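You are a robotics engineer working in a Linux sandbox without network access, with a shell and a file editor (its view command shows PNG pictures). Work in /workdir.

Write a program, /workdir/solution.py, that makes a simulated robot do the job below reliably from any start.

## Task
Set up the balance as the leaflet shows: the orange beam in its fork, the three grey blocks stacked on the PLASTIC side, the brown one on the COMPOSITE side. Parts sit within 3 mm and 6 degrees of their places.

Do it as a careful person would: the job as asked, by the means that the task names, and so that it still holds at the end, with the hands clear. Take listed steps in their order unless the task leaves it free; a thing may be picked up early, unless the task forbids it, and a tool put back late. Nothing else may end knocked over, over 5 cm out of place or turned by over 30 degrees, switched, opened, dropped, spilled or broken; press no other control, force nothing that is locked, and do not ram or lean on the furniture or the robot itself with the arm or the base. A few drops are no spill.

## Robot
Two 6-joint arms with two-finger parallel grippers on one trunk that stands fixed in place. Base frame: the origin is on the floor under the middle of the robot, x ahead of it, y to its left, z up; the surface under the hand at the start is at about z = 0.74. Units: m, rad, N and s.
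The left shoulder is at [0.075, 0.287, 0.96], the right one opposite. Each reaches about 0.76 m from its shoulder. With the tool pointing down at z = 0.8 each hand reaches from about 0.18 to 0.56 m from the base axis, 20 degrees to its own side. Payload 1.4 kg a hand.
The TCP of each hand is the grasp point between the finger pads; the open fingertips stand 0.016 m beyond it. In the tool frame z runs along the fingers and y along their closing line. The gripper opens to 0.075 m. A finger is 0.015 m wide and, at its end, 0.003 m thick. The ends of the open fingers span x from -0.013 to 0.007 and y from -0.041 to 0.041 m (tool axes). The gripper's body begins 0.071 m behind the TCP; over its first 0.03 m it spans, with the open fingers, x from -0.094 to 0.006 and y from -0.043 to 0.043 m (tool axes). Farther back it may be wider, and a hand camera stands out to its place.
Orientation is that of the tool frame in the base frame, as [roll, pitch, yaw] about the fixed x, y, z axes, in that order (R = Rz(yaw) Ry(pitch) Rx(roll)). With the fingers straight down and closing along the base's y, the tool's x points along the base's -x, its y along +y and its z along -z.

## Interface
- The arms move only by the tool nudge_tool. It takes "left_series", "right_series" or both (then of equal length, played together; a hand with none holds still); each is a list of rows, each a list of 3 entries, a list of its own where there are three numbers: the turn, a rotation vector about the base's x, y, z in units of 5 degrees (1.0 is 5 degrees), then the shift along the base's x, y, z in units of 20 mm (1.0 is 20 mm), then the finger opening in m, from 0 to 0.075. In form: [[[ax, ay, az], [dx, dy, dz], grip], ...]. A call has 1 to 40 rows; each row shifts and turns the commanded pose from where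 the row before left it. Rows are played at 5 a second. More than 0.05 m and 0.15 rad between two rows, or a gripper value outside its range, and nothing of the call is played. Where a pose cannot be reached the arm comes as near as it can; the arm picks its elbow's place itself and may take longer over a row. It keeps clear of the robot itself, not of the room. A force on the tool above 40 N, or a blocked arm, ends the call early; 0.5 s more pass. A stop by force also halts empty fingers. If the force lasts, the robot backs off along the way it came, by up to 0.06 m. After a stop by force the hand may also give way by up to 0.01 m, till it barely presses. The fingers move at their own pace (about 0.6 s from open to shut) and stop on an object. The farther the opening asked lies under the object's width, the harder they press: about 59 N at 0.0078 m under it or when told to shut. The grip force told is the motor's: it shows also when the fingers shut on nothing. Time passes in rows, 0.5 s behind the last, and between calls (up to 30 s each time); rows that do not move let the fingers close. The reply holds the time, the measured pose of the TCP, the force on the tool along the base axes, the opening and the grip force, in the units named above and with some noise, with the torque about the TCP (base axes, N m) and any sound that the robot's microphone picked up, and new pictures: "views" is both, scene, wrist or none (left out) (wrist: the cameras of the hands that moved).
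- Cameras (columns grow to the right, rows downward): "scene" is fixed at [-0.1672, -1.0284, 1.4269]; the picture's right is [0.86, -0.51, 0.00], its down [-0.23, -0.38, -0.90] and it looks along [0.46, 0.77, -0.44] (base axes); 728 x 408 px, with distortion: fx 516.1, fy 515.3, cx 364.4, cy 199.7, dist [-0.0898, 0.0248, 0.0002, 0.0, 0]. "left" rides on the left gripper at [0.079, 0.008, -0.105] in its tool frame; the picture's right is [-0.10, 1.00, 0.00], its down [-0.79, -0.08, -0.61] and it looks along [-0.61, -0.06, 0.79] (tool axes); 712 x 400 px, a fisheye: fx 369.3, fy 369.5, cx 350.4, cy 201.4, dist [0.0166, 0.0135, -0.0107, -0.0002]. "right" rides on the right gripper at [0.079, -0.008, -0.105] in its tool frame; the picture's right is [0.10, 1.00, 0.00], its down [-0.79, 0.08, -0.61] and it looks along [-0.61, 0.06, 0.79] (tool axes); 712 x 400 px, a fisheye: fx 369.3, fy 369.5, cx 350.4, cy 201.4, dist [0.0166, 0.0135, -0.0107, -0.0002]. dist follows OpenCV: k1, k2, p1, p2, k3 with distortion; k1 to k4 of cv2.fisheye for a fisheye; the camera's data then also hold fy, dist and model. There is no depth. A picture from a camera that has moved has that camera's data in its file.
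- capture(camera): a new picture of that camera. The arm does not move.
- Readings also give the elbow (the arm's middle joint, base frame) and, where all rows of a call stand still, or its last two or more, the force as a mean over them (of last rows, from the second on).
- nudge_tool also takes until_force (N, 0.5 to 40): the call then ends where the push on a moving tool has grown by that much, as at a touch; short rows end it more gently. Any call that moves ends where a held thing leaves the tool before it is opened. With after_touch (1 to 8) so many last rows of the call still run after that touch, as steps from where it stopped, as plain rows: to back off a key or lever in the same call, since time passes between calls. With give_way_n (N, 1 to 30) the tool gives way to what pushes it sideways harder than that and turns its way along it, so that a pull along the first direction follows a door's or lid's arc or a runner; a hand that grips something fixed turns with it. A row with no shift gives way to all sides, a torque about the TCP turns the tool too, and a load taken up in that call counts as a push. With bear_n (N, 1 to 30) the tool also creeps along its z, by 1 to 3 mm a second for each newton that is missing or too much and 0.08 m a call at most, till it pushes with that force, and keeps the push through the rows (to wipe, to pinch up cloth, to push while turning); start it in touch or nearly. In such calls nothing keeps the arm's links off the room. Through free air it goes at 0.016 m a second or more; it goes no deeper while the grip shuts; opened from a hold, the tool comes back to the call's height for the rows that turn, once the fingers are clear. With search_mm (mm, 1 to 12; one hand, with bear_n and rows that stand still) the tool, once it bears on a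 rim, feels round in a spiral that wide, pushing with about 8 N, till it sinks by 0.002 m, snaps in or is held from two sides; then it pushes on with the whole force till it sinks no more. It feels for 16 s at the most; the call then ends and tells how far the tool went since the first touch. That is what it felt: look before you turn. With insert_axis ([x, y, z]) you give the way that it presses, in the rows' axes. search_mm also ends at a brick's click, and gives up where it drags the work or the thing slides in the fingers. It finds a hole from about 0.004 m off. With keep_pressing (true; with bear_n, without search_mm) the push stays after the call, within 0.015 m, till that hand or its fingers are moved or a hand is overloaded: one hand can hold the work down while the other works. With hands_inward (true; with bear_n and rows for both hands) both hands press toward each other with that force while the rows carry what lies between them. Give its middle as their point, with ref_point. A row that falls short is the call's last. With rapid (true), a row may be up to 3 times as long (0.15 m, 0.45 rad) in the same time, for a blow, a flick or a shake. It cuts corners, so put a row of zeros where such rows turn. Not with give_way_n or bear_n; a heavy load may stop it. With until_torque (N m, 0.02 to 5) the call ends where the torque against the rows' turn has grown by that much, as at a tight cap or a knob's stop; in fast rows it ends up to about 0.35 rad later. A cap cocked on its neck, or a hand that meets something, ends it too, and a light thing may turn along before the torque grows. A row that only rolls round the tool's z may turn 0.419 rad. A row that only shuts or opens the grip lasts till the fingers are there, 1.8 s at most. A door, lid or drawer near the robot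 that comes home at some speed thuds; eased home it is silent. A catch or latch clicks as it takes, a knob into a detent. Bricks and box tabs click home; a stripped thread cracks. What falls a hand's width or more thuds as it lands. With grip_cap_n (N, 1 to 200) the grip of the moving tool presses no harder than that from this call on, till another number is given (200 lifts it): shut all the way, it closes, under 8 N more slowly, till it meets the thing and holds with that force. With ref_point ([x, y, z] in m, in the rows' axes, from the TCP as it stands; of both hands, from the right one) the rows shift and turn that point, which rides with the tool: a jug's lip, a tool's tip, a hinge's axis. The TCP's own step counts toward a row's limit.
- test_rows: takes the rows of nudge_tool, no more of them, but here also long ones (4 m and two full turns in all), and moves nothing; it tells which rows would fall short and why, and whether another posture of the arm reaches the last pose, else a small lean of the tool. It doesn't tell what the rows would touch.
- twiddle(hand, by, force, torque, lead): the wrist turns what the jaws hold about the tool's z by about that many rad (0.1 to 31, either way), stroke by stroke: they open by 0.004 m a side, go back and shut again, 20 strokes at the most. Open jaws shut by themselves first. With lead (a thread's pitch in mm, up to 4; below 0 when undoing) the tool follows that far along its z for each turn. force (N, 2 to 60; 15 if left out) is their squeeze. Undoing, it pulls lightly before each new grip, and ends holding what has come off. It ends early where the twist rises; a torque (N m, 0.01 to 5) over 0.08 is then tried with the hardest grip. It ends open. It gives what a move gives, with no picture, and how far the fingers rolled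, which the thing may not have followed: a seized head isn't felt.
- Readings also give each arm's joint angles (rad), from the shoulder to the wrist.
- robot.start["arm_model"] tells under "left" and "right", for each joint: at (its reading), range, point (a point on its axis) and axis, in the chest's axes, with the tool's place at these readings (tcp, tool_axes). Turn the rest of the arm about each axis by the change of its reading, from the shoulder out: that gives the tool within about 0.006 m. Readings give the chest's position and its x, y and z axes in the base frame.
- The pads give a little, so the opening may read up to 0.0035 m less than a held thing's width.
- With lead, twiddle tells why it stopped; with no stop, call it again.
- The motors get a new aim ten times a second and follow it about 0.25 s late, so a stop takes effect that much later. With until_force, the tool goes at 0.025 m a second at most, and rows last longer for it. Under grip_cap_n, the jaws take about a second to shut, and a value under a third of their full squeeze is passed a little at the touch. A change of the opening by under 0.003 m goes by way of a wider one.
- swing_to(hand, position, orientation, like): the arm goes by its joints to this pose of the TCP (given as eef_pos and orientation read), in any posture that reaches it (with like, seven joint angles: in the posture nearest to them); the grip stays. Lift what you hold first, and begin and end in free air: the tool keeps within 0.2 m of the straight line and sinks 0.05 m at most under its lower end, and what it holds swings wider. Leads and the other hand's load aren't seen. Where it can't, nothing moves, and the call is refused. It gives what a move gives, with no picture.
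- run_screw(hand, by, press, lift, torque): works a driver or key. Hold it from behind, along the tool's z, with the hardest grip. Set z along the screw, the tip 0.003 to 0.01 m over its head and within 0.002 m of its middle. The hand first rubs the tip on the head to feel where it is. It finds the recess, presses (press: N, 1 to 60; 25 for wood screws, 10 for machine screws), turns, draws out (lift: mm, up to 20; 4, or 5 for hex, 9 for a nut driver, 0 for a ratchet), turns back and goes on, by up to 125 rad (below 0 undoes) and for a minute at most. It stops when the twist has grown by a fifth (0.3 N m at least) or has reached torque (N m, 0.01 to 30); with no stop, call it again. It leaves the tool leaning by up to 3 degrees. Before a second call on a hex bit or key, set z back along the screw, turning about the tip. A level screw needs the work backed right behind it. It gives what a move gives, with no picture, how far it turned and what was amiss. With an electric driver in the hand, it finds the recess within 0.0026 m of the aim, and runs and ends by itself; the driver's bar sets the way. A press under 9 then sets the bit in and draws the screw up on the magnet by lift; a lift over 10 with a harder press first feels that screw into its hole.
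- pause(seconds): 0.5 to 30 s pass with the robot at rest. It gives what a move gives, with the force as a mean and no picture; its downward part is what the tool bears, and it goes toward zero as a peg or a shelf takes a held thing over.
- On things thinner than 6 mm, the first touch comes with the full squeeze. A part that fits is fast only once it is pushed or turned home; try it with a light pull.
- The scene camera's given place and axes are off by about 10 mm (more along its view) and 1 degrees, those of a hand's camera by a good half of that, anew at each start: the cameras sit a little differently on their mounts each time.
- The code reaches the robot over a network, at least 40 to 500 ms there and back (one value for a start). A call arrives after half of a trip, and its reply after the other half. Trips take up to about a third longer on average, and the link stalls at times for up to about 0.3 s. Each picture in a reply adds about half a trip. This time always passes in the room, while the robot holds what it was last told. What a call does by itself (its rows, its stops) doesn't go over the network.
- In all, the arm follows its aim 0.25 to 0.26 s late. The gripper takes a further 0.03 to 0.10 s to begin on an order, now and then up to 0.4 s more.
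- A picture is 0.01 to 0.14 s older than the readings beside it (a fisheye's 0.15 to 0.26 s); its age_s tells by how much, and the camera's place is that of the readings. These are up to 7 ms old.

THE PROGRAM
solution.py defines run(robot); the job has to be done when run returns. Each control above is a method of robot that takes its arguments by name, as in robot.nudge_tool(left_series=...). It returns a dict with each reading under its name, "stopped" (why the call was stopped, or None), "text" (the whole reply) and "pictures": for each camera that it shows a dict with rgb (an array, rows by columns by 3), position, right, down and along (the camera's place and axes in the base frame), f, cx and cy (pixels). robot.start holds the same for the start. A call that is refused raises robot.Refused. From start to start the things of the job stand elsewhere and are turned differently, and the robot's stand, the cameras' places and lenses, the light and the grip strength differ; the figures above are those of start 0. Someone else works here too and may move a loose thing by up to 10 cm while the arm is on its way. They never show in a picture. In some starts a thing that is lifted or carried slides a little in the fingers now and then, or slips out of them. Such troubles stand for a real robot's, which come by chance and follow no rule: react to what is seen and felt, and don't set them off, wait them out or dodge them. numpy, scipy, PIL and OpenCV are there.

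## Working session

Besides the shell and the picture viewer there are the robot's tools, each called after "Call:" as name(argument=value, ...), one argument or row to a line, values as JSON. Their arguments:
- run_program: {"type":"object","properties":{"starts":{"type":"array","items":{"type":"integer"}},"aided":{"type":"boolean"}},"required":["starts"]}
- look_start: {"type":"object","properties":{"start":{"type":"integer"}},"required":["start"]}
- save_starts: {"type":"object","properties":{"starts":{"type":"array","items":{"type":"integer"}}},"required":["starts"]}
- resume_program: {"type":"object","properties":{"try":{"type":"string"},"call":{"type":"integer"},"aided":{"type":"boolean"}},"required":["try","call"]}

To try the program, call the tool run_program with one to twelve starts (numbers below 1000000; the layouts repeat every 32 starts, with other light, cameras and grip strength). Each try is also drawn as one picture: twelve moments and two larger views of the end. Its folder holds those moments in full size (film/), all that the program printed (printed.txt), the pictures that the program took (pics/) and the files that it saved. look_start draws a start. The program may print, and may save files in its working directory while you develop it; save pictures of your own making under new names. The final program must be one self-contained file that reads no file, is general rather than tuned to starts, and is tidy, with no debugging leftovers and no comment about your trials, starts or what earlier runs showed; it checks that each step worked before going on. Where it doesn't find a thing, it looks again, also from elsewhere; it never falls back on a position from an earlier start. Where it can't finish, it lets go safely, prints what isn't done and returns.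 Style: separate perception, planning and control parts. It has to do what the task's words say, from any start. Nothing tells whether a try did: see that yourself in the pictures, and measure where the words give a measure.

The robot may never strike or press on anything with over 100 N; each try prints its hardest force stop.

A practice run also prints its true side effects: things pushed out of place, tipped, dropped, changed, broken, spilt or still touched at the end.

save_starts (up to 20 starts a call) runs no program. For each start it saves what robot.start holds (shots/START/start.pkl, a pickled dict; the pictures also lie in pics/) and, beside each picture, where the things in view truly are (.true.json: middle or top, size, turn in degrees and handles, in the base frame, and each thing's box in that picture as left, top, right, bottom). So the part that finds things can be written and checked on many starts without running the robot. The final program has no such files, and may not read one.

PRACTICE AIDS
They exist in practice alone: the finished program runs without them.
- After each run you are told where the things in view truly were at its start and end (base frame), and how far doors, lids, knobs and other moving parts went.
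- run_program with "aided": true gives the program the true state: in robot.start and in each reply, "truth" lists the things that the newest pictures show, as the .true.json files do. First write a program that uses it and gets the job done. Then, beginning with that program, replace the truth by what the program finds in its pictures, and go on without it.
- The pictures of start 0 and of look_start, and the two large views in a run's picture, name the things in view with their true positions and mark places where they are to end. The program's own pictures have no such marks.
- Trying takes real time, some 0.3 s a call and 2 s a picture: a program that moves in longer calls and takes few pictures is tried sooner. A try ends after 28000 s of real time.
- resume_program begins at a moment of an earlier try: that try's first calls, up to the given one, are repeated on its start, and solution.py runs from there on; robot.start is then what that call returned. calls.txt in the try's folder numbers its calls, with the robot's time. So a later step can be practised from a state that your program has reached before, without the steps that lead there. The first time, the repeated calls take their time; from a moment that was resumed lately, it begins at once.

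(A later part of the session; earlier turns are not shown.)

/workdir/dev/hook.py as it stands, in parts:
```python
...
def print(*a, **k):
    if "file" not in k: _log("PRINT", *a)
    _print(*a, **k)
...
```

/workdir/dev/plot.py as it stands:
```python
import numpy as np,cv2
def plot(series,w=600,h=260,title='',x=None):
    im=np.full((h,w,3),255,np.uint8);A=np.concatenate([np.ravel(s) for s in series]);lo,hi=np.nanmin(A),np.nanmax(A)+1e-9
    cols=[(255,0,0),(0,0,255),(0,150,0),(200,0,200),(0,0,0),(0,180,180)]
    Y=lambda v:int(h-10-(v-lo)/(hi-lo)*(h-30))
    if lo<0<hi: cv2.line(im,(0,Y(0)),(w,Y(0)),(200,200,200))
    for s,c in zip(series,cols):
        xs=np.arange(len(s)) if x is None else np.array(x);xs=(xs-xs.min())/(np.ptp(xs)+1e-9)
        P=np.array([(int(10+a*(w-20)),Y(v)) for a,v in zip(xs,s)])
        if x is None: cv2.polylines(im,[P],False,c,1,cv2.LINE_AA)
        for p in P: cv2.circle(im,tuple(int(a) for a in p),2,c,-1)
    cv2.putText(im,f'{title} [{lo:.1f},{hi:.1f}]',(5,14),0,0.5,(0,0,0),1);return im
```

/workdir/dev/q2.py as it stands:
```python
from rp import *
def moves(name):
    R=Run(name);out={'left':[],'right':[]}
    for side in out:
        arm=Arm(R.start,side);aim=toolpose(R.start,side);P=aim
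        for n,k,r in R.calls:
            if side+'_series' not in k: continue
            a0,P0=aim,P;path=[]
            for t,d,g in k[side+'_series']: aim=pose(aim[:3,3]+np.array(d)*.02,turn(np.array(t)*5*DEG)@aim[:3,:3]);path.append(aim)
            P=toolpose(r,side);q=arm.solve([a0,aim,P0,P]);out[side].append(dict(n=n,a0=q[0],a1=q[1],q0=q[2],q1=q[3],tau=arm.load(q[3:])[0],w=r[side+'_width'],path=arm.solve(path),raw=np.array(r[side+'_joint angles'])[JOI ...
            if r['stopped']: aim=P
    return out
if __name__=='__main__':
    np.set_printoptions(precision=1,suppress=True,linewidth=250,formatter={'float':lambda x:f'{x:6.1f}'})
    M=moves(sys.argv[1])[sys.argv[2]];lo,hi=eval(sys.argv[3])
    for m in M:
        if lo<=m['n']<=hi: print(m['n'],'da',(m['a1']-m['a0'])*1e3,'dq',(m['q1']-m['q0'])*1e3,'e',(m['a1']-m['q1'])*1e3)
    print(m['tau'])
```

```bash
cd /workdir; cat > dev/q3.py <<'E'
from q2 import *
from plot import plot
rows=[]
for name,side,lo,hi in (('012_start10','right',90,405),('012_start13','right',150,375),('012_start24','right',90,175)):
    M=[m for m in moves(name)[side] if lo<=m['n']<=hi]
    dq=np.array([m['q1']-m['q0'] for m in M])*1e3;e=np.array([m['a1']-m['q1'] for m in M])*1e3
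    rows.append([plot([e[:,j]],310,300,f'e{j+1} vs dq',np.r_[np.clip(dq[:-2,j],-25,25),-25,25]) for j in range(6)]);print(np.mean([m['tau'] for m in M],0))
cv2.imwrite('/tmp/a.png',np.vstack([np.hstack(r) for r in rows]))
E
python dev/q3.py; for s in 10 13 24; do echo; echo "## $s"; grep -v "joints allow" runs/012_start$s/log.txt | grep -E "align|fetch|deliver|take|grip|choose|REPLY" | cut -c1-150; done
```

```text
[ 0.   10.64  4.63  0.87 -0.1  -0.  ]
[ 0.    7.86  3.84  0.73 -0.13 -0.  ]
[ 0.    9.21  4.37  0.86 -0.09 -0.  ]

## 10
  18   51.2 fetch the beam in its fork
  18   51.2 choose_pick left beam at [536.1 470.9 812. ] grasp 12 turned 180 0.4s
  25   61.7 align True [-1.8  1.1  0.6  0.1 -0.4 -0.1] 0.2s
  33   70.3 align True [ 0.4  0.5  0.6  0.1  0.2 -0.2] 0.4s
  33   70.3 take left beam  
  34   72.4 set_grip 0.0 -> 52.6 0.0s
  37   76.2 deliver left the beam in its fork
  44   95.1 align True [-0.8  0.7 -1.   0.1  0.6  0.1] 0.3s
  47   98.1 align True [ 0.2 -0.7 -0.1 -0.2  0.1 -0.1] 0.3s
  50  101.4 align True [ 0.6  0.1  0.2 -0.1  0.  -0.2] 0.3s
  55  106.7 align True [-0.3 -0.4 -0.9  0.5 -0.5  0.1] 0.4s
  56  108.4 set_grip 70.9 -> 70.8 0.0s
  59  112.0 fetch the brown block on the COMPOSITE tray
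  59  112.0 choose_pick right brown at [493.   11.3 750. ] grasp 0 turned 0 0.7s
  68  131.1 align True [ 1.   0.1  1.1 -0.2  0.4 -0.1] 0.6s
  75  139.7 align True [-1.2  1.9  0.   0.1 -0.7  0.2] 2.0s
  75  139.7 take right brown  
  76  142.6 set_grip 0.0 -> 44.3 0.0s
  80  147.3 deliver right the brown block on the COMPOSITE tray
  85  159.9 align True [ 2.  -2.1  2.3  0.  -0.3 -1.1] 0.3s
 113  191.3 align True [-0.5 -0.3  0.2  0.2 -0.1 -0. ] 3.3s
 118  197.1 align False [ 3.3  1.3  7.2  0.5 -0.8  1. ] 0.4s
 144  225.1 align False [ 0.2  0.9 -0.   0.6  0.   3.2] 3.2s
 149  231.0 align False [ 3.5 -5.2  5.1 -1.9 -0.6 -3.9] 0.4s
 179  267.2 align False [-1.   0.8  6.9 -3.2  0.3  1.3] 2.4s
 184  273.3 align False [ 2.9  0.2  6.  -0.  -0.5 -0.3] 0.3s
 214  307.4 align False [ 2.9 -6.3  0.5 -1.6  1.9  1. ] 1.8s
 217  310.6 align False [-0.7 -2.3  0.2 -1.5  0.6 -4. ] 0.2s
 218  312.2 set_grip 55.0 -> 54.8 0.0s
 221  315.7 fetch the brown block on the COMPOSITE tray
 221  315.7 choose_pick right brown at [617.  -30.5 769.6] grasp 0 turned 0 0.3s
 227  323.4 align True [-0.3  0.5  2.6  0.1 -0.4 -0.2] 0.8s
 240  337.8 align True [-0.5 -0.3  1.   0.2 -0.1  0.1] 1.2s
 240  337.8 take right brown  
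 241  339.9 set_grip 0.0 -> 44.1 0.0s
 245  344.8 deliver right the beam in its fork
 250  355.5 align True [-1.  -0.6  0.7 -0.1 -1.2 -1.1] 0.5s
 253  359.0 align True [ 3.4  1.7  1.8 -0.3 -0.8 -0.1] 0.3s
 254  360.6 set_grip 55.0 -> 55.1 0.0s
 257  364.1 fetch the brown block on the COMPOSITE tray
 257  364.1 choose_pick right brown at [ 576.5 -117.7  749.9] grasp 0 turned 0 0.4s
 262  370.0 align True [ 0.5  1.5 -0.4  0.3 -0.3  0.4] 0.7s
 272  381.9 align True [-1.1 -1.1  0.  -0.1 -0.3 -0.4] 0.5s
 272  381.9 take right brown  
 273  384.1 set_grip 0.0 -> 44.4 0.0s
 277  389.3 deliver right the brown block on the COMPOSITE tray
 287  404.3 align True [ 0.9 -0.4  0.  -0.2  0.8  1. ] 0.7s
 316  436.9 align False [ 2.8  2.5  7.5 -3.2  0.  -3.2] 1.7s
 320  441.8 align False [-6.7 -5.9  4.6  0.2  0.5  1.2] 0.6s
 348  473.6 align False [ 0.8 -1.  -0.3 -0.2 -0.  -1.9] 2.0s
 353  478.6 align False [-12.9   2.    5.1   0.7   0.8   1.4] 0.2s
 383  511.7 align False [ 3.7  2.7  7.7  1.  -0.6 -0.6] 1.8s
 387  516.1 align False [ 1.1 -2.2 -1.5 -0.6  0.  -4.2] 0.3s
    self.deliver(holding, steps[0])
  File "solution.py", line 1332, in deliver
    self.align(hand, thing, over(10), twist((0.6, 0.6, 1.2), (1, 1, 0.6)), watched, 6)
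  File "solution.py", line 1255, in align

## 13
  18   58.6 fetch the beam in its fork
  18   58.6 choose_pick left beam at [461.7 343.2 812. ] grasp 0 turned 180 0.5s
  23   66.2 align True [ 0.1 -0.3 -2.6 -0.5  0.1 -0.4] 0.5s
  25   69.1 align True [-0.   0.4 -0.8 -0.3 -0.2  0.3] 0.5s
  25   69.1 take left beam  
  26   71.5 set_grip 0.0 -> 9.5 0.1s
  29   75.3 deliver left the beam in its fork
  35   93.6 align True [ 0.7  0.3  2.6 -0.   0.2  0.1] 0.6s
  49  109.6 align True [-0.1 -0.9  1.  -0.1 -0.1 -0.2] 2.2s
  54  115.9 align True [-0.8 -0.2  2.4  0.5 -0.5  0.1] 1.4s
  64  127.7 align True [-0.4 -0.1 -0.8  0.1 -0.2  0.1] 1.4s
  65  129.9 set_grip 27.4 -> 27.6 0.0s
  68  133.4 fetch the brown block on the COMPOSITE tray
  68  133.4 choose_pick right brown at [ 340.7 -282.6  750. ] grasp 1 turned 0 3.1s
  75  152.6 align True [-0.5  0.7 -0.9  0.5 -0.2  0.5] 0.7s
  78  157.2 align True [-0.1 -0.5  0.2 -0.   0.1 -0. ] 0.4s
  78  157.2 take right brown  
  79  159.6 set_grip 0.0 -> 44.2 0.0s
  82  162.9 deliver right the brown block on the COMPOSITE tray
  86  172.0 align True [ 0.   1.1 -1.7  0.7 -0.1 -0.2] 0.3s
  90  176.8 align True [ 0.3  2.1 -0.2  0.5 -0.   0. ] 0.2s
  91  178.8 set_grip 55.0 -> 55.4 0.0s
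  94  182.3 fetch the brown block on the COMPOSITE tray
  94  182.3 choose_pick right brown at [ 325.1 -285.8  750. ] grasp 0 turned 0 0.6s
  99  189.4 align True [-1.4 -1.  -1.1  0.7  0.6 -0.1] 0.5s
 103  194.8 align True [ 1.1  1.1 -1.3 -0.4 -0.1  0.3] 0.6s
 103  194.8 take right brown  
 104  197.3 set_grip 0.0 -> 43.7 0.0s
 107  200.4 deliver right the brown block on the COMPOSITE tray
 112  216.1 align True [-0.2  1.2  1.8  0.5  0.1 -0. ] 0.3s
 142  249.7 align False [ 1.4  1.4  0.9  0.1 -0.2  0.1] 2.4s
 145  252.8 align False [-1.5  1.6  0.8 -0.   3.3  1.5] 0.4s
 175  286.6 align False [-11.5  -2.    0.1  -1.1   0.4  -2.7] 1.7s
 179  291.4 align False [ 4.1  2.2  5.  -2.  -0.4  1.6] 0.2s
 209  324.8 align False [ 2.8 -0.3  4.5  0.5 -4.8 -2.3] 1.8s
 212  329.0 align False [-7.6  1.3  4.6 -0.6  3.3  1.6] 0.2s
 231  350.0 align True [-0.5  0.4  0.2  0.1  0.2  0.4] 1.3s
 235  354.6 align False [0.1 1.7 0.5 0.9 2.8 1.9] 0.2s
 236  356.6 set_grip 55.0 -> 55.0 0.0s
 239  360.1 fetch the brown block on the COMPOSITE tray
 239  360.1 choose_pick right brown at [471.8 -87.9 770.4] grasp 0 turned 0 0.6s
 244  366.5 align True [-0.4  1.   2.7 -0.6 -0.4 -0.8] 1.1s
 253  377.7 align True [-1.3  0.3 -1.1  0.1  0.1  0.2] 0.7s
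 253  377.7 take right brown  
 254  379.9 set_grip 0.0 -> 44.1 0.0s
 257  383.4 deliver right the brown block on the COMPOSITE tray
 267  398.1 align True [ 2.5 -0.1 -2.7  0.1 -0.3  1. ] 0.5s
 277  409.7 align True [ 0.4 -0.  -0.6 -0.5  0.1 -0.1] 1.2s
 281  414.4 align False [-1.1 -0.1  2.2 -0.1 -1.3 -0.1] 0.6s
 311  448.6 align False [ 4.1  1.1 -0.2  0.5 -0.   0.6] 1.7s
 316  454.5 align False [-2.1 -0.5  2.8 -0.3 -0.4 -0.7] 0.2s
 346  486.3 align False [ 2.   1.7  3.3  0.4 -0.3  0.2] 1.5s
 351  492.1 align False [-10.4  -2.3   7.6  -3.2   0.4  -2.3] 0.8s
    self.deliver(holding, steps[0])
  File "solution.py", line 1332, in deliver
    self.align(hand, thing, over(10), twist((0.6, 0.6, 1.2), (1, 1, 0.6)), watched, 6)
  File "solution.py", line 1255, in align

## 24
  18   57.7 fetch the beam in its fork
  18   57.7 choose_pick left beam at [517.8 416.9 812. ] grasp 12 turned 180 0.5s
  24   67.1 align True [-0.6 -0.4  0.6  0.3  0.1 -0.1] 0.2s
  27   71.3 align True [-0.1  0.5  0.3 -0.1  0.4 -0.1] 0.2s
  27   71.3 take left beam  
  28   73.5 set_grip 0.0 -> 52.6 0.1s
  31   77.6 deliver left the beam in its fork
  37   95.7 align True [ 0.2  1.  -1.   0.   0.9 -0.2] 0.4s
  39   98.1 align True [ 0.4 -0.   0.5  0.   0.5 -0.3] 0.3s
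  48  107.9 align True [ 1.1  0.3 -1.1 -0.3 -0.2 -0.2] 1.0s
  53  113.5 align True [-0.4  0.5 -1.  -0.1 -0.2  0.1] 0.3s
  54  115.4 set_grip 70.9 -> 70.6 0.0s
  57  119.3 fetch the brown block on the COMPOSITE tray
  57  119.3 choose_pick right brown at [ 419.3 -289.7  750. ] grasp 0 turned 0 0.9s
  65  137.2 align True [-1.1 -0.6 -0.4 -0.3  0.3 -0.2] 0.4s
  68  141.5 align True [ 0.9 -1.5 -0.5 -0.1  0.1 -0.1] 1.2s
  68  141.5 take right brown  
  69  144.8 set_grip 0.0 -> 44.1 0.0s
  72  148.6 deliver right the brown block on the COMPOSITE tray
  79  166.6 align True [ 0.2 -2.7 -1.  -0.7  0.4 -0.4] 0.5s
 108  202.6 align False [-1.5  0.9  7.8 -2.4 -0.5 -0.9] 2.9s
 113  208.8 align False [ 1.2  0.2 -2.1 -0.1 -0.1 -0.2] 1.3s
 142  244.2 align False [ 1.3  1.3 -3.7  0.7  3.2  1.8] 2.7s
 147  250.5 align True [ 0.6  0.8 -1.5  1.2  0.6  0.7] 0.4s
 148  252.4 set_grip 55.0 -> 55.3 0.0s
 150  254.6 fetch the brown block on the COMPOSITE tray
 150  254.6 choose_pick right brown at [578.  -84.6 769.6] grasp 0 turned 0 0.5s
 165  275.8 align True [ 0.8 -1.   2.   0.4  0.4 -0.2] 2.7s
 175  289.3 align True [-1.8  1.3 -1.   0.   0.  -0.1] 0.7s
 175  289.3 take right brown  
 176  291.8 set_grip 0.0 -> 43.7 0.0s
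 179  295.4 deliver right the beam in its fork
    self.deliver(holding, steps[0])
  File "solution.py", line 1320, in deliver
```

View /tmp/a.png

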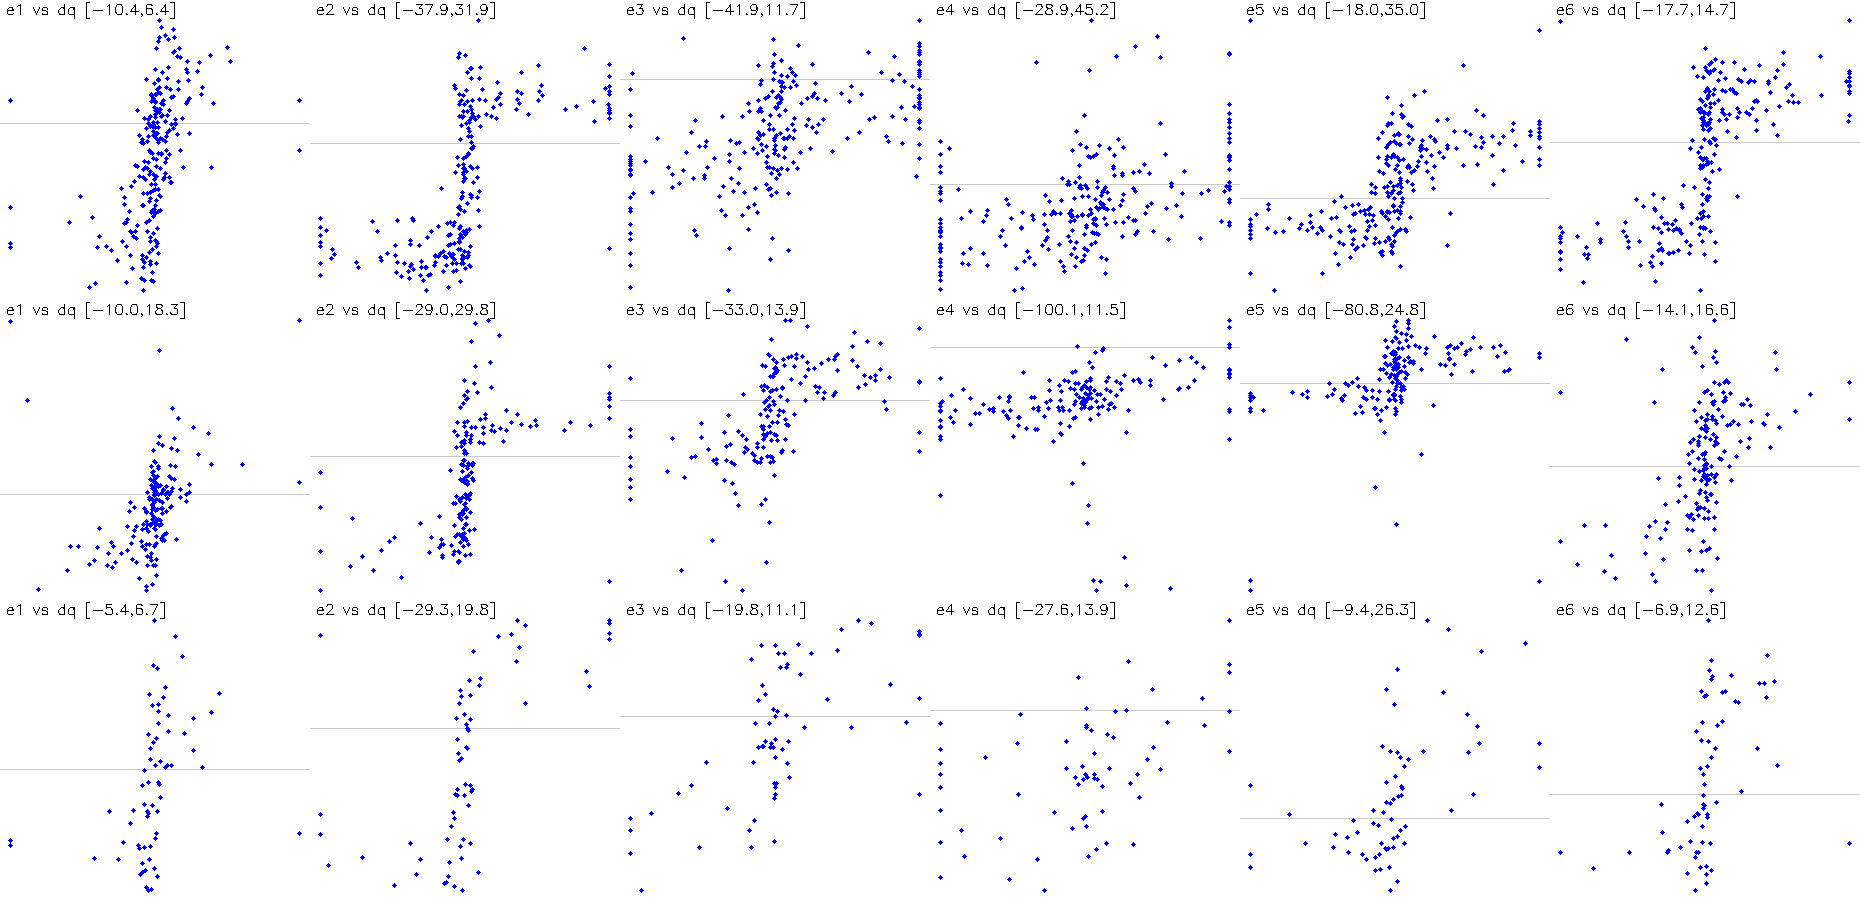

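```bash
cd /workdir && ls -la . src dev runs bak && wc -l src/* && cat build.sh
```

```text
.:
total 124
drwxr-xr-x 10 agent agent  4096 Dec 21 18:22 .
drwxr-xr-x 22 root  root   4096 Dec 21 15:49 ..
drwxr-xr-x  2 agent agent  4096 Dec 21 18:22 __pycache__
drwxr-xr-x  3 agent agent  4096 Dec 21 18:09 bak
-rwxr-xr-x  1 agent agent   218 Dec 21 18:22 build.sh
drwxr-xr-x  2 agent agent  4096 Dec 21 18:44 dev
drwxr-xr-x  2 agent agent  4096 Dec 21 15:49 pics
drwxr-xr-x 41 agent agent  4096 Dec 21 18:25 runs
drwxr-xr-x 34 agent agent  4096 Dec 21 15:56 shots
-rw-r--r--  1 agent agent 73927 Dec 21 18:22 solution.py
drwxr-xr-x  2 agent agent  4096 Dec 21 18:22 src
drwxr-xr-x  3 agent agent  4096 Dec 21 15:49 start0
-rw-r--r--  1 agent agent  1002 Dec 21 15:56 tab.py

bak:
total 12
drwxr-xr-x  3 agent agent 4096 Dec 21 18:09 .
drwxr-xr-x 10 agent agent 4096 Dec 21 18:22 ..
drwxr-xr-x  2 agent agent 4096 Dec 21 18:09 src_0

dev:
total 780
drwxr-xr-x  2 agent agent   4096 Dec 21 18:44 .
drwxr-xr-x 10 agent agent   4096 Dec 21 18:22 ..
-rw-r--r--  1 agent agent   4721 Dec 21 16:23 ba.py
-rw-r--r--  1 agent agent 573996 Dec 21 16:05 c1.pkl
-rw-r--r--  1 agent agent   1357 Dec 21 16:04 c1.py
-rw-r--r--  1 agent agent   1315 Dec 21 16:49 c10.py
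-rw-r--r--  1 agent agent    852 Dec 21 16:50 c11.py
-rw-r--r--  1 agent agent    744 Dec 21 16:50 c12.py
-rw-r--r--  1 agent agent    440 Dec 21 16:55 c13.py
-rw-r--r--  1 agent agent   1084 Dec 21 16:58 c14.py
-rw-r--r--  1 agent agent   1840 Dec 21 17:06 c15.py
-rw-r--r--  1 agent agent   2226 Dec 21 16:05 c2.py
-rw-r--r--  1 agent agent   1436 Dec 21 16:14 c3.py
-rw-r--r--  1 agent agent    582 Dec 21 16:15 c4.py
-rw-r--r--  1 agent agent   1233 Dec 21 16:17 c5.py
-rw-r--r--  1 agent agent   1249 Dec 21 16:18 c6.py
-rw-r--r--  1 agent agent    531 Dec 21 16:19 c7.py
-rw-r--r--  1 agent agent   1067 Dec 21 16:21 c8.py
-rw-r--r--  1 agent agent   4998 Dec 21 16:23 c9.pkl
-rw-r--r--  1 agent agent   1249 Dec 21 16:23 c9.py
-rw-r--r--  1 agent agent   1635 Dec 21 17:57 dbg.py
-rw-r--r--  1 agent agent   1199 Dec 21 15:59 ex1.py
-rw-r--r--  1 agent agent    703 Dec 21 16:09 ex2.py
-rw-r--r--  1 agent agent   1644 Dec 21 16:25 ex3.py
-rw-r--r--  1 agent agent   1178 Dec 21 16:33 ex4.py
-rw-r--r--  1 agent agent   1197 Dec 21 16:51 ex5.py
-rw-r--r--  1 agent agent   1032 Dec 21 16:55 ex6.py
-rw-r--r--  1 agent agent   2161 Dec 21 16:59 ex7.py
-rw-r--r--  1 agent agent   3018 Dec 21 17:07 ex8.py
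-rw-r--r--  1 agent agent   1298 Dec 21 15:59 ex_common.py
-rw-r--r--  1 agent agent    431 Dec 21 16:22 fing.pkl
-rw-r--r--  1 agent agent   6724 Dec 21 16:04 fit0.py
-rw-r--r--  1 agent agent   4982 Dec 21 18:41 hook.py
-rw-r--r--  1 agent agent   1824 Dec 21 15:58 kin.py
-rw-r--r--  1 agent agent    877 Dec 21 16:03 mont.py
-rw-r--r--  1 agent agent   3160 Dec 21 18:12 p1.py
-rw-r--r--  1 agent agent    851 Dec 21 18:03 p2.py
-rw-r--r--  1 agent agent   1030 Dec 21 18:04 p3.py
-rw-r--r--  1 agent agent    243 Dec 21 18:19 p4.py
-rw-r--r--  1 agent agent    466 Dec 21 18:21 p5.py
-rw-r--r--  1 agent agent    783 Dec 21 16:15 plot.py
-rw-r--r--  1 agent agent    918 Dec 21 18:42 q1.py
-rw-r--r--  1 agent agent   1052 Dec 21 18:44 q2.py
-rw-r--r--  1 agent agent    539 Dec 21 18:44 q3.py
-rw-r--r--  1 agent agent   2392 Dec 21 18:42 rp.py
-rw-r--r--  1 agent agent   1242 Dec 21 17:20 s1.py
-rw-r--r--  1 agent agent   1295 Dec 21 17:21 s2.py
-rw-r--r--  1 agent agent   1384 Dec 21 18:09 s3.py
-rw-r--r--  1 agent agent   1117 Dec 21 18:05 s4.py
-rw-r--r--  1 agent agent    781 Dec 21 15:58 t1.py
-rw-r--r--  1 agent agent    713 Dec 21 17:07 t2.py

runs:
total 164
drwxr-xr-x 41 agent agent 4096 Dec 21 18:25 .
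drwxr-xr-x 10 agent agent 4096 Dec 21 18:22 ..
drwxr-xr-x  3 agent agent 4096 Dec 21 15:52 002_start1
drwxr-xr-x  4 agent agent 4096 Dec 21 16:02 004_start7
drwxr-xr-x  4 agent agent 4096 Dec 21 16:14 005_start7
drwxr-xr-x  4 agent agent 4096 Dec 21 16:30 006_start1
drwxr-xr-x  4 agent agent 4096 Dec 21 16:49 007_start1
drwxr-xr-x  4 agent agent 4096 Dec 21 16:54 008_start1
drwxr-xr-x  4 agent agent 4096 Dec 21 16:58 009_start1
drwxr-xr-x  4 agent agent 4096 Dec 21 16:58 009_start2
drwxr-xr-x  4 agent agent 4096 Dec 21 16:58 009_start3
drwxr-xr-x  4 agent agent 4096 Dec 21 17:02 010_start0
drwxr-xr-x  4 agent agent 4096 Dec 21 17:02 010_start1
drwxr-xr-x  4 agent agent 4096 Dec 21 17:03 010_start10
drwxr-xr-x  4 agent agent 4096 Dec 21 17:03 010_start11
drwxr-xr-x  4 agent agent 4096 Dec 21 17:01 010_start2
drwxr-xr-x  4 agent agent 4096 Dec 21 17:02 010_start3
drwxr-xr-x  4 agent agent 4096 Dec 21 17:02 010_start4
drwxr-xr-x  4 agent agent 4096 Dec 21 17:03 010_start5
drwxr-xr-x  4 agent agent 4096 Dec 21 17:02 010_start6
drwxr-xr-x  4 agent agent 4096 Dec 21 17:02 010_start7
drwxr-xr-x  4 agent agent 4096 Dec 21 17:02 010_start8
drwxr-xr-x  4 agent agent 4096 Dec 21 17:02 010_start9
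drwxr-xr-x  4 agent agent 4096 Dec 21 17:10 011_start0
drwxr-xr-x  4 agent agent 4096 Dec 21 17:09 011_start10
drwxr-xr-x  4 agent agent 4096 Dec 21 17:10 011_start13
drwxr-xr-x  4 agent agent 4096 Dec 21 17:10 011_start17
drwxr-xr-x  4 agent agent 4096 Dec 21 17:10 011_start20
drwxr-xr-x  4 agent agent 4096 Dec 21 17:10 011_start21
drwxr-xr-x  4 agent agent 4096 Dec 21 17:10 011_start23
drwxr-xr-x  4 agent agent 4096 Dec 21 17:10 011_start25
drwxr-xr-x  4 agent agent 4096 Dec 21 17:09 011_start28
drwxr-xr-x  4 agent agent 4096 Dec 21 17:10 011_start3
drwxr-xr-x  4 agent agent 4096 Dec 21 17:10 011_start31
drwxr-xr-x  4 agent agent 4096 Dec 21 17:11 011_start8
drwxr-xr-x  4 agent agent 4096 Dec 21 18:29 012_start0
drwxr-xr-x  4 agent agent 4096 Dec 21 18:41 012_start10
drwxr-xr-x  4 agent agent 4096 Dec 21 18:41 012_start13
drwxr-xr-x  4 agent agent 4096 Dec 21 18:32 012_start2
drwxr-xr-x  4 agent agent 4096 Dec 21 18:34 012_start24
drwxr-xr-x  4 agent agent 4096 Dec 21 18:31 012_start5

src:
total 92
drwxr-xr-x  2 agent agent  4096 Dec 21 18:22 .
drwxr-xr-x 10 agent agent  4096 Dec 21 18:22 ..
-rw-r--r--  1 agent agent  7611 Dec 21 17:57 a_geometry.py
-rw-r--r--  1 agent agent  3415 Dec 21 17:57 b_shapes.py
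-rw-r--r--  1 agent agent  9136 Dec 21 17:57 c_camera.py
-rw-r--r--  1 agent agent  5955 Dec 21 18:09 d_search.py
-rw-r--r--  1 agent agent  7081 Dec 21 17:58 e_arm.py
-rw-r--r--  1 agent agent 10001 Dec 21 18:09 f_scene.py
-rw-r--r--  1 agent agent 12300 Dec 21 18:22 g_plan.py
-rw-r--r--  1 agent agent  5419 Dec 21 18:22 h_hand.py
-rw-r--r--  1 agent agent  8070 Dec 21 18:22 i_job.py
  208 src/a_geometry.py
   63 src/b_shapes.py
  161 src/c_camera.py
  111 src/d_search.py
  125 src/e_arm.py
  201 src/f_scene.py
  207 src/g_plan.py
  107 src/h_hand.py
  179 src/i_job.py
 1362 total
#!/bin/bash
cd /workdir; cat src/*.py > solution.py
if [ "$1" != final ]; then cat dev/hook.py >> solution.py; fi
for f in "${@:2}"; do cat $f >> solution.py; done
python -m py_compile solution.py && wc -l solution.py
```

```bash
cd /workdir && cat src/a_geometry.py src/b_shapes.py
```

```text
"""Sets up the balance: the beam in its fork, the brown block on the COMPOSITE tray, three grey ones on the PLASTIC tray."""
import collections
import functools
import itertools

import cv2
import numpy as np
from scipy.linalg import block_diag
from scipy.spatial import ConvexHull
from scipy.spatial.transform import Rotation

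# ======================================================================================================================
# Geometry. Poses are 4 x 4 matrices in metres; shapes are written down in millimetres.
# ======================================================================================================================

MM = 1e-3
DEG = np.pi / 180


def turn(vector):
    return cv2.Rodrigues(np.asarray(vector, float))[0]


def turn_vector(matrix):
    return Rotation.from_matrix(matrix[:3, :3]).as_rotvec()


def pose(position=(0, 0, 0), rotation=None):
    result = np.eye(4)
    result[:3, 3] = position
    if rotation is not None:
        result[:3, :3] = rotation
    return result


def raised(p, height):
    return shifted(p, (0, 0, height))


def flat_pose(x, y, z, yaw):
    return pose((x, y, z), turn((0, 0, yaw)))


def inverse(p):
    return pose(-p[:3, :3].T @ p[:3, 3], p[:3, :3].T)


def apply(p, points):
    """The points (rows) moved by one pose, or by each of many."""
    return points @ np.swapaxes(p[..., :3, :3], -1, -2) + p[..., None, :3, 3]


def shifted(p, offset):
    return pose(p[:3, 3] + offset, p[:3, :3])


def stepped(p, step):
    """The pose shifted and turned along its own axes."""
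    return p @ pose(step[:3], turn(step[3:]))


def twist_between(start, end):
    """The inverse of stepped."""
    change = inverse(start) @ end
    return np.r_[change[:3, 3], turn_vector(change)]


def blend(start, end, share):
    return stepped(start, share * twist_between(start, end))


def yaw_of(p):
    return np.arctan2(p[1, 0], p[0, 0])


def distance(a, b):
    return np.linalg.norm(a[:3, 3] - b[:3, 3])


def unit(vectors):
    return vectors / (np.linalg.norm(vectors, axis=-1, keepdims=True) + 1e-12)


def wrapped(angles):
    return (angles + np.pi) % (2 * np.pi) - np.pi


def tool_pose(position, heading=0.0, lean=0.0):
    """The fingers point down, then lean toward the heading; the camera trails behind them."""
    return pose(position, turn((0, 0, heading)) @ turn((0, -lean, 0)) @ np.diag([-1.0, 1.0, -1.0]))


def twist(shift_mm, turn_deg=0):
    return np.r_[np.broadcast_to(shift_mm, 3) * MM, np.broadcast_to(turn_deg, 3) * DEG]


def spread(shift_mm, turn_deg):
    """The covariance of a pose, from its standard deviations along and about its own axes."""
    return np.diag(twist(shift_mm, turn_deg) ** 2)


class Solid:
    """A convex solid between two polygons. `look` tells how its edges show in a picture, None if they are not used."""

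    def __init__(self, lower, upper, look):
        n = len(lower)
        self.look = look
        self.corners = np.vstack([lower, upper]) * MM
        faces = [[i, (i + 1) % n, (i + 1) % n + n, i + n] for i in range(n)] + [list(range(n)), list(range(n, 2 * n))]
        normals, offsets = [], []
        for face in faces:
            ring = self.corners[face]
            normal = unit(np.cross(ring, np.roll(ring, 1, 0)).sum(0))
            normal *= np.sign(normal @ (ring.mean(0) - self.corners.mean(0)))
            normals.append(normal)
            offsets.append(normal @ ring.mean(0))
        self.normals, self.offsets = np.array(normals), np.array(offsets)
        self.edges = [edge for i in range(n) for j in [(i + 1) % n]
                      for edge in ((i, j, i, n), (i + n, j + n, i, n + 1), (j, j + n, i, j))]

    def gap(self, points):
        """How far the points lie outside (below zero: inside)."""
        return (points @ self.normals.T - self.offsets).max(1)

    def hides(self, eye, points, margin):
        """Whether the solid, grown by the margin, cuts the lines from the eye to the points."""
        rate = (points - eye) @ self.normals.T
        share = (self.offsets + margin - self.normals @ eye) / np.where(rate == 0, 1e-12, rate)
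        return np.where(rate < 0, share, 0).max(1) < np.minimum(np.where(rate < 0, 1, share).min(1), 1)


def prism(polygon, axis, low, high, look=None):
    return Solid(np.insert(np.array(polygon, float), axis, low, 1), np.insert(np.array(polygon, float), axis, high, 1), look)


def rectangle(xs, ys):
    return [(xs[0], ys[0]), (xs[1], ys[0]), (xs[1], ys[1]), (xs[0], ys[1])]


def box(xs, ys, zs, look=None):
    return prism(rectangle(xs, ys), 2, *zs, look)


def circle(x, y, radius):
    return [(x + radius * np.cos(a), y + radius * np.sin(a)) for a in np.arange(10) * np.pi / 5]


class Shape:
    """Solids, with points spaced along the outer edges of their union; the edges are rounded by so many mm."""

    def __init__(self, solids, rounding=0.0, spacing=2.5):
        self.solids, self.rounding = solids, rounding * MM
        rows = []
        for solid in solids:
            for i, j, a, b in solid.edges:
                span = solid.corners[j] - solid.corners[i]
                count = max(1, int(np.linalg.norm(span) / MM / spacing))
                rows += [(solid.corners[i] + span * (k + 0.5) / count, unit(span), solid.normals[a], solid.normals[b],
                          solid.look or "") for k in range(count)]
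        points, along, face_a, face_b, look = (np.array(column) for column in zip(*rows))
        outer = np.all([self.gap(points + 0.1 * MM * way) > 0
                        for way in (face_a + face_b, face_a - face_b, face_b - face_a)], 0)
        self.points, self.along, self.face_a, self.face_b, self.look = (
            column[outer] for column in (points, along, face_a, face_b, look))
        self.corners = np.vstack([solid.corners for solid in solids])
        self.low, self.high = self.corners.min(0), self.corners.max(0)
        self.probes = np.vstack([self.corners, self.points[::3]])

    def on_table(self, x, y, yaw):
        return flat_pose(x, y, TABLE - self.low[2], yaw)

    def gap(self, points):
        return np.min([solid.gap(points) for solid in self.solids], 0)

    def clearance(self, other, poses, enough=0.03):
        """The least gap to another shape over its poses in this shape's frame, counted up to `enough`."""
        least = enough
        for fixed, moved, frames in ((self, other, poses), (other, self, np.linalg.inv(poses))):
            points = apply(frames, moved.probes).reshape(-1, 3)
            near = ((points > fixed.low - enough) & (points < fixed.high + enough)).all(1)
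            least = fixed.gap(points[near]).min(initial=least)
        return least

    def hides(self, eye, points, margin, look=None):
        hidden = np.zeros(len(points), bool)
        for solid in self.solids:
            if look in (None, solid.look):
                hidden |= solid.hides(eye, points, margin)
        return hidden


class Body:
    """A shape at a pose that is given in its parent's frame, or with no parent in the room's."""

    def __init__(self, shape, local, parent=None, name=""):
        self.shape, self.local, self.parent, self.name = shape, local, parent, name
        self.lost = False  # a picture has shown that it is no longer there

    @property
    def pose(self):
        return self.parent.pose @ self.local if self.parent else self.local

    @property
    def lineage(self):
        return [self] + (self.parent.lineage if self.parent else [])

    def attach(self, parent):
        self.local, self.parent = inverse(parent.pose) @ self.pose if parent else self.pose, parent


# ======================================================================================================================
# The shapes of the parts and of a hand
# ======================================================================================================================

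TABLE = 0.74                          # height of the table top
BLOCK_SIZE = np.array([90, 45, 20])
TRAY_ARM = 125                        # from the beam's pin to the middle of a tray
TRAY_FLOOR, TRAY_RIM = -69.0, -62.3   # heights from the pin's axis
SEAT_HEIGHT = 98.2                    # of the seated pin's axis over the table
FULL_TILT = 4.4                       # degrees, of the beam when a tray rests on its bumper
FULL_OPENING = 75 * MM


def block_shape():
    return Shape([box(*np.outer(BLOCK_SIZE, (-0.5, 0.5)), "block")], rounding=1.3)


def beam_shape():
    """x runs along the beam and y along its pin; the origin is the middle of the pin."""
    solids = [box((-86.4, 86.4), (-4.7, 4.7), (-11, 10.1), "orange"), prism(circle(0, 0, 4), 1, -21, 21)]
    for end in (1, -1):
        solids += [box((end * 75, end * 86.4), (-4.6, 4.6), (-69.2, -11), "orange"),
                   box((end * 74.7, end * 98.6), (-12, 12), (-72, -69.2), "orange"),
                   box((end * 98.6, end * 151.5), (-48.9, 48.9), (-72, TRAY_RIM), "orange")]
    return Shape(solids)


def stand_shape():
    """x runs from PLASTIC to COMPOSITE and the labels lie at -y; the origin is on the table under the fork."""
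    solids = [box((-160, 160), (-54.5, 54.5), (3.4, 10.6), "dark")]
    for side in (1, -1):
        solids += [prism([(-26.1, 10.6), (26.1, 10.6), (14, 94.2), (-14, 94.2)], 1, side * 8.1, side * 16, "steel"),
                   prism(circle(side * 125.6, 0, 8.2), 2, 10.6, 16.5, "dark"),
                   box((side * 32.6, side * 96.1), (-51.1, -34.5), (10.6, 10.9), "label")]
        solids += [prism([(way * x, z) for x, z in ((4.75, 94.2), (14, 94.2), (13.8, 112), (9.7, 112), (4.75, 102.7))],
                         1, side * 8.1, side * 16, "steel") for way in (1, -1)]
    return Shape(solids)


def leaflet_shape():
    """A card that leans back toward +y; the origin is the middle of its lower edge."""
    return Shape([prism([(0, 0), (153, 264.5), (154, 264), (1, 0)], 0, -210, 210, "page")], spacing=8)


@functools.lru_cache(16)
def hand_shape(opening_mm):
    """The gripper in its tool frame, with the fingers so far apart."""
    sections = [(16, -3.5, 5.5, 0, 3), (-9.75, -28.6, 4.9, 0.7, 7.9), (-35, -55.1, 5.1, 3.3, 18.2), (-52, -65, 5.6, 0, 24.6)]
    solids = [box((-85, 6), (-43, 43), (-90, -69))]
    for side in (1, -1):
        rings = [[(x, side * (opening_mm / 2 + y), z) for x, y in rectangle((front, back), (inner, outer))]
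                 for z, front, back, inner, outer in sections]
        solids += [Solid(lower, upper, "dark") for lower, upper in zip(rings, rings[1:])]
        solids.append(box((-94, 7), (side * opening_mm / 2, side * (opening_mm / 2 + 25)), (-69, -52)))
    return Shape(solids)


FINGERTIP = np.array([5.5, 0, 16]) * MM  # the corner that is lowest when the tool leans
WRIST = Shape([box((-86, -2), (-42, 42), (-280, -90)), box((-2, 72), (-20, 20), (-135, -100)),
               box((72, 118), (-30, 30), (-140, -90))], spacing=5)  # with the camera and its bracket
BLOCK, BEAM, STAND, LEAFLET = block_shape(), beam_shape(), stand_shape(), leaflet_shape()
```

```bash
cd /workdir && cat src/c_camera.py
```

```text
# ======================================================================================================================
# Perception: fitting the known shapes to the edges in a hand camera's picture
# ======================================================================================================================

NEUTRAL = 160  # the level to which the table's colour is brought in all three channels


class View:
    """A fisheye picture with its lens model, taken by a camera that is a Body fixed to a hand."""

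    def __init__(self, picture, camera):
        self.camera = camera
        self.focal = np.array([picture["f"], picture["fy"]])
        self.centre = np.array([picture["cx"], picture["cy"]])
        self.lens = np.array(picture["dist"])
        self.rgb = cv2.GaussianBlur(picture["rgb"].astype(np.float32), (0, 0), 0.7)
        self.size = np.array(self.rgb.shape[1::-1])
        sample = self.rgb[::4, ::4].reshape(-1, 3) + 1
        bright = sample[sample[:, 1] >= 0.6 * np.percentile(sample[:, 1], 90)]
        blueness = bright[:, 2] / bright[:, 0]
        self.rgb *= NEUTRAL / np.median(bright[blueness >= np.percentile(blueness, 60)], 0)
        spots = np.random.default_rng(0).uniform(0, self.size, (500, 2))
        self.faintest = max(0.7, 3.5 * np.percentile(self.slopes(spots, np.tile((1.0, 0.0), (500, 1)), 2)[2], 35))

    def project(self, points):
        """The pixels of points in the camera's frame."""
        radius = np.hypot(points[..., 0], points[..., 1]) + 1e-12
        angle = np.arctan2(radius, points[..., 2])
        square = np.minimum(angle ** 2, 2.0)
        bent = angle * (1 + square * np.polyval(self.lens[::-1], square))
        return points[..., :2] * (bent / radius)[..., None] * self.focal + self.centre

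    def frame_of(self, body):
        return inverse(self.camera.pose) @ body.pose

    def contains(self, pixels, border=4):
        return ((pixels > border) & (pixels < self.size - 1 - border)).all(-1)

    def colours(self, pixels):
        pixels = pixels.astype(np.float32)
        return cv2.remap(self.rgb, pixels[..., 0], pixels[..., 1], cv2.INTER_LINEAR, borderMode=cv2.BORDER_REPLICATE)

    def slopes(self, pixels, normals, reach):
        """How the colours change along each normal: the offsets (px), the change of each channel, and its size."""
        offsets = np.arange(-reach - 1, reach + 1.01, 0.5)
        line = pixels[:, None] + offsets[None, :, None] * normals[:, None]
        profile = np.mean([self.colours(line + k * normals[:, None, ::-1] * (-1, 1)) for k in (-3, -1.5, 0, 1.5, 3)], 0)
        slope = (profile[:, 3:] - profile[:, :-3]) / 1.5
        return (offsets[3:] + offsets[:-3]) / 2, slope, np.hypot(slope.mean(2), 1.5 * (slope[..., 0] - slope[..., 2]))

    def unhidden(self, body, points, bodies):
        """Which of these points on the body lie in the picture with nothing before them."""
        shown = self.contains(self.project(apply(self.frame_of(body), points)))
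        for other in bodies:
            if other is not body and shown.any():
                margin = 1.0 * MM if self.camera.parent in other.lineage else -0.2 * MM
                shown[shown] = ~other.shape.hides(inverse(self.frame_of(other))[:3, 3],
                                                  apply(inverse(other.pose) @ body.pose, points[shown]), margin)
        return shown


# The mix of red, green and blue that rises from the inside of an outline to its outside.
EDGE_MIX = {"orange": (-0.3, 0.5, 0.5), "dark": (0.4, 0.4, 0.2), "label": (-0.3, -0.4, -0.3), "page": (0, -0.3, -0.7)}


def visible_edges(view, body, bodies):
    """The body's edge points that the picture should show, with their looks, pixels and outward directions."""
    shape, at = body.shape, view.frame_of(body)
    eye = inverse(at)[:3, 3]
    sight = unit(eye - shape.points)
    facing = np.array([(sight * shape.face_a).sum(1), (sight * shape.face_b).sum(1)])
    outline = facing.min(0) < 0
    crease = (facing.min(0) > 0.12) & (shape.look == "block")
    index = np.flatnonzero((shape.look != "") & (facing.max(0) > 0) & (outline | crease)
                           & (np.abs((sight * shape.along).sum(1)) < 0.97))
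    index = index[view.unhidden(body, shape.points[index], bodies)]
    index = index[~shape.hides(eye, shape.points[index], -0.2 * MM)]
    points = shape.points[index]
    outward = unit(np.cross(shape.along[index], sight[index]))
    diagonal = (shape.face_a + shape.face_b)[index]
    outward *= np.sign((outward * diagonal).sum(1))[:, None]
    against_itself = shape.hides(eye, eye + 3 * (points + 1.0 * MM * outward - eye), 0, look="orange")
    points = points + shape.rounding * (np.where(outline[index, None], outward, unit(diagonal)) - diagonal)
    index, points, outward = index[~against_itself], points[~against_itself], outward[~against_itself]
    pixels = view.project(apply(at, points))
    tangent = unit(view.project(apply(at, points + 0.1 * MM * shape.along[index])) - pixels)
    normal = tangent[:, ::-1] * (-1, 1)
    normal *= np.sign((normal * (view.project(apply(at, points + 0.1 * MM * outward)) - pixels)).sum(1))[:, None]
    return points, shape.look[index], pixels, normal


def find_edges(view, looks, pixels, normals, reach):
    """Searches along each normal for the picture's edge: how far off it lies, and how much it counts."""
    offsets, slope, rise = view.slopes(pixels, normals, reach)
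    for look, mix in EDGE_MIX.items():
        rise[looks == look] = slope[looks == look] @ np.float32(mix)
    middle = rise[:, 1:-1]
    peak = (middle > rise[:, :-2]) & (middle >= rise[:, 2:]) & (middle > view.faintest)
    merit = np.where(peak, np.sqrt(np.clip(middle, 0, 25)) * np.exp(-0.5 * (offsets[1:-1] / (0.6 * reach)) ** 2), 0)
    best, rows = merit.argmax(1) + 1, np.arange(len(pixels))
    before, top, after = rise[rows, best - 1], rise[rows, best], rise[rows, best + 1]
    found = offsets[best] + 0.25 * np.clip((before - after) / np.minimum(before - 2 * top + after, -1e-6), -1, 1)
    return found, np.where(merit.max(1) > 0, np.clip(top / 8, 0, 1), 0)


class Fit:
    """Moves the bodies that have a prior (a local pose and its covariance) till the targets' edges lie on the picture's.

    seen: how many edge points of each target are in view; match: the share of them that lie on an edge of the picture.
    """

    def __init__(self, view, targets, bodies, priors, reaches):
        self.view, self.priors = view, priors
        self.slots = {body: slice(6 * k, 6 * k + 6) for k, body in enumerate(priors)}
        self.stiffness = block_diag(*[np.linalg.inv(covariance) for _, covariance in priors.values()])
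        self.seen, self.match = dict.fromkeys(targets, 0), dict.fromkeys(targets, 0.0)
        for reach in reaches:
            pairs = []
            for body in targets:
                points, looks, pixels, normals = visible_edges(view, body, bodies)
                self.seen[body], self.match[body] = len(points), 0.0
                if len(points):
                    found, weights = find_edges(view, looks, pixels, normals, reach)
                    pairs.append((body, points, pixels + found[:, None] * normals, normals, weights))
            for _ in range(3):
                hessian = self._step(pairs, 0.25 * reach)
        self.covariance = {body: np.linalg.inv(hessian)[slot, slot] for body, slot in self.slots.items()}
        self.poses = {body: body.local for body in priors}
        self.merit = sum(self.seen[body] * (self.match[body] - 0.4) for body in targets)

    def _step(self, pairs, scale):
        view, hessian = self.view, self.stiffness.copy()
        gradient = hessian @ np.concatenate([twist_between(mean, body.local) for body, (mean, _) in self.priors.items()])
        for body, points, goals, normals, weights in pairs:
            placed = apply(view.frame_of(body), points)
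            pixels = view.project(placed)
            miss = ((pixels - goals) * normals).sum(1)
            pull = np.stack([((view.project(placed + 1e-5 * axis) - pixels) * normals).sum(1) / 1e-5
                             for axis in np.eye(3)], 1)
            jacobian = np.zeros((len(points), len(hessian)))
            for node, slot in self.slots.items():
                sign = (node in body.lineage) - (node in view.camera.lineage)
                if sign:
                    frame = view.frame_of(node)
                    own = pull @ frame[:3, :3]
                    jacobian[:, slot] = sign * np.c_[own, np.cross(apply(inverse(frame), placed), own)]
            trust = weights / (1 + (miss / scale) ** 2) / max(1.0, scale) ** 2
            hessian += jacobian.T @ (jacobian * trust[:, None])
            gradient += jacobian.T @ (trust * miss)
            self.match[body] = np.mean((weights > 0) & (np.abs(miss) < 0.8 + 0.3 * MM * np.linalg.norm(pull, axis=1)))
        change = -np.linalg.solve(hessian, gradient)
        for body, slot in self.slots.items():
            body.local = stepped(body.local, change[slot])
        return hessian


def set_poses(poses):
    for body, local in poses.items():
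        body.local = local
```

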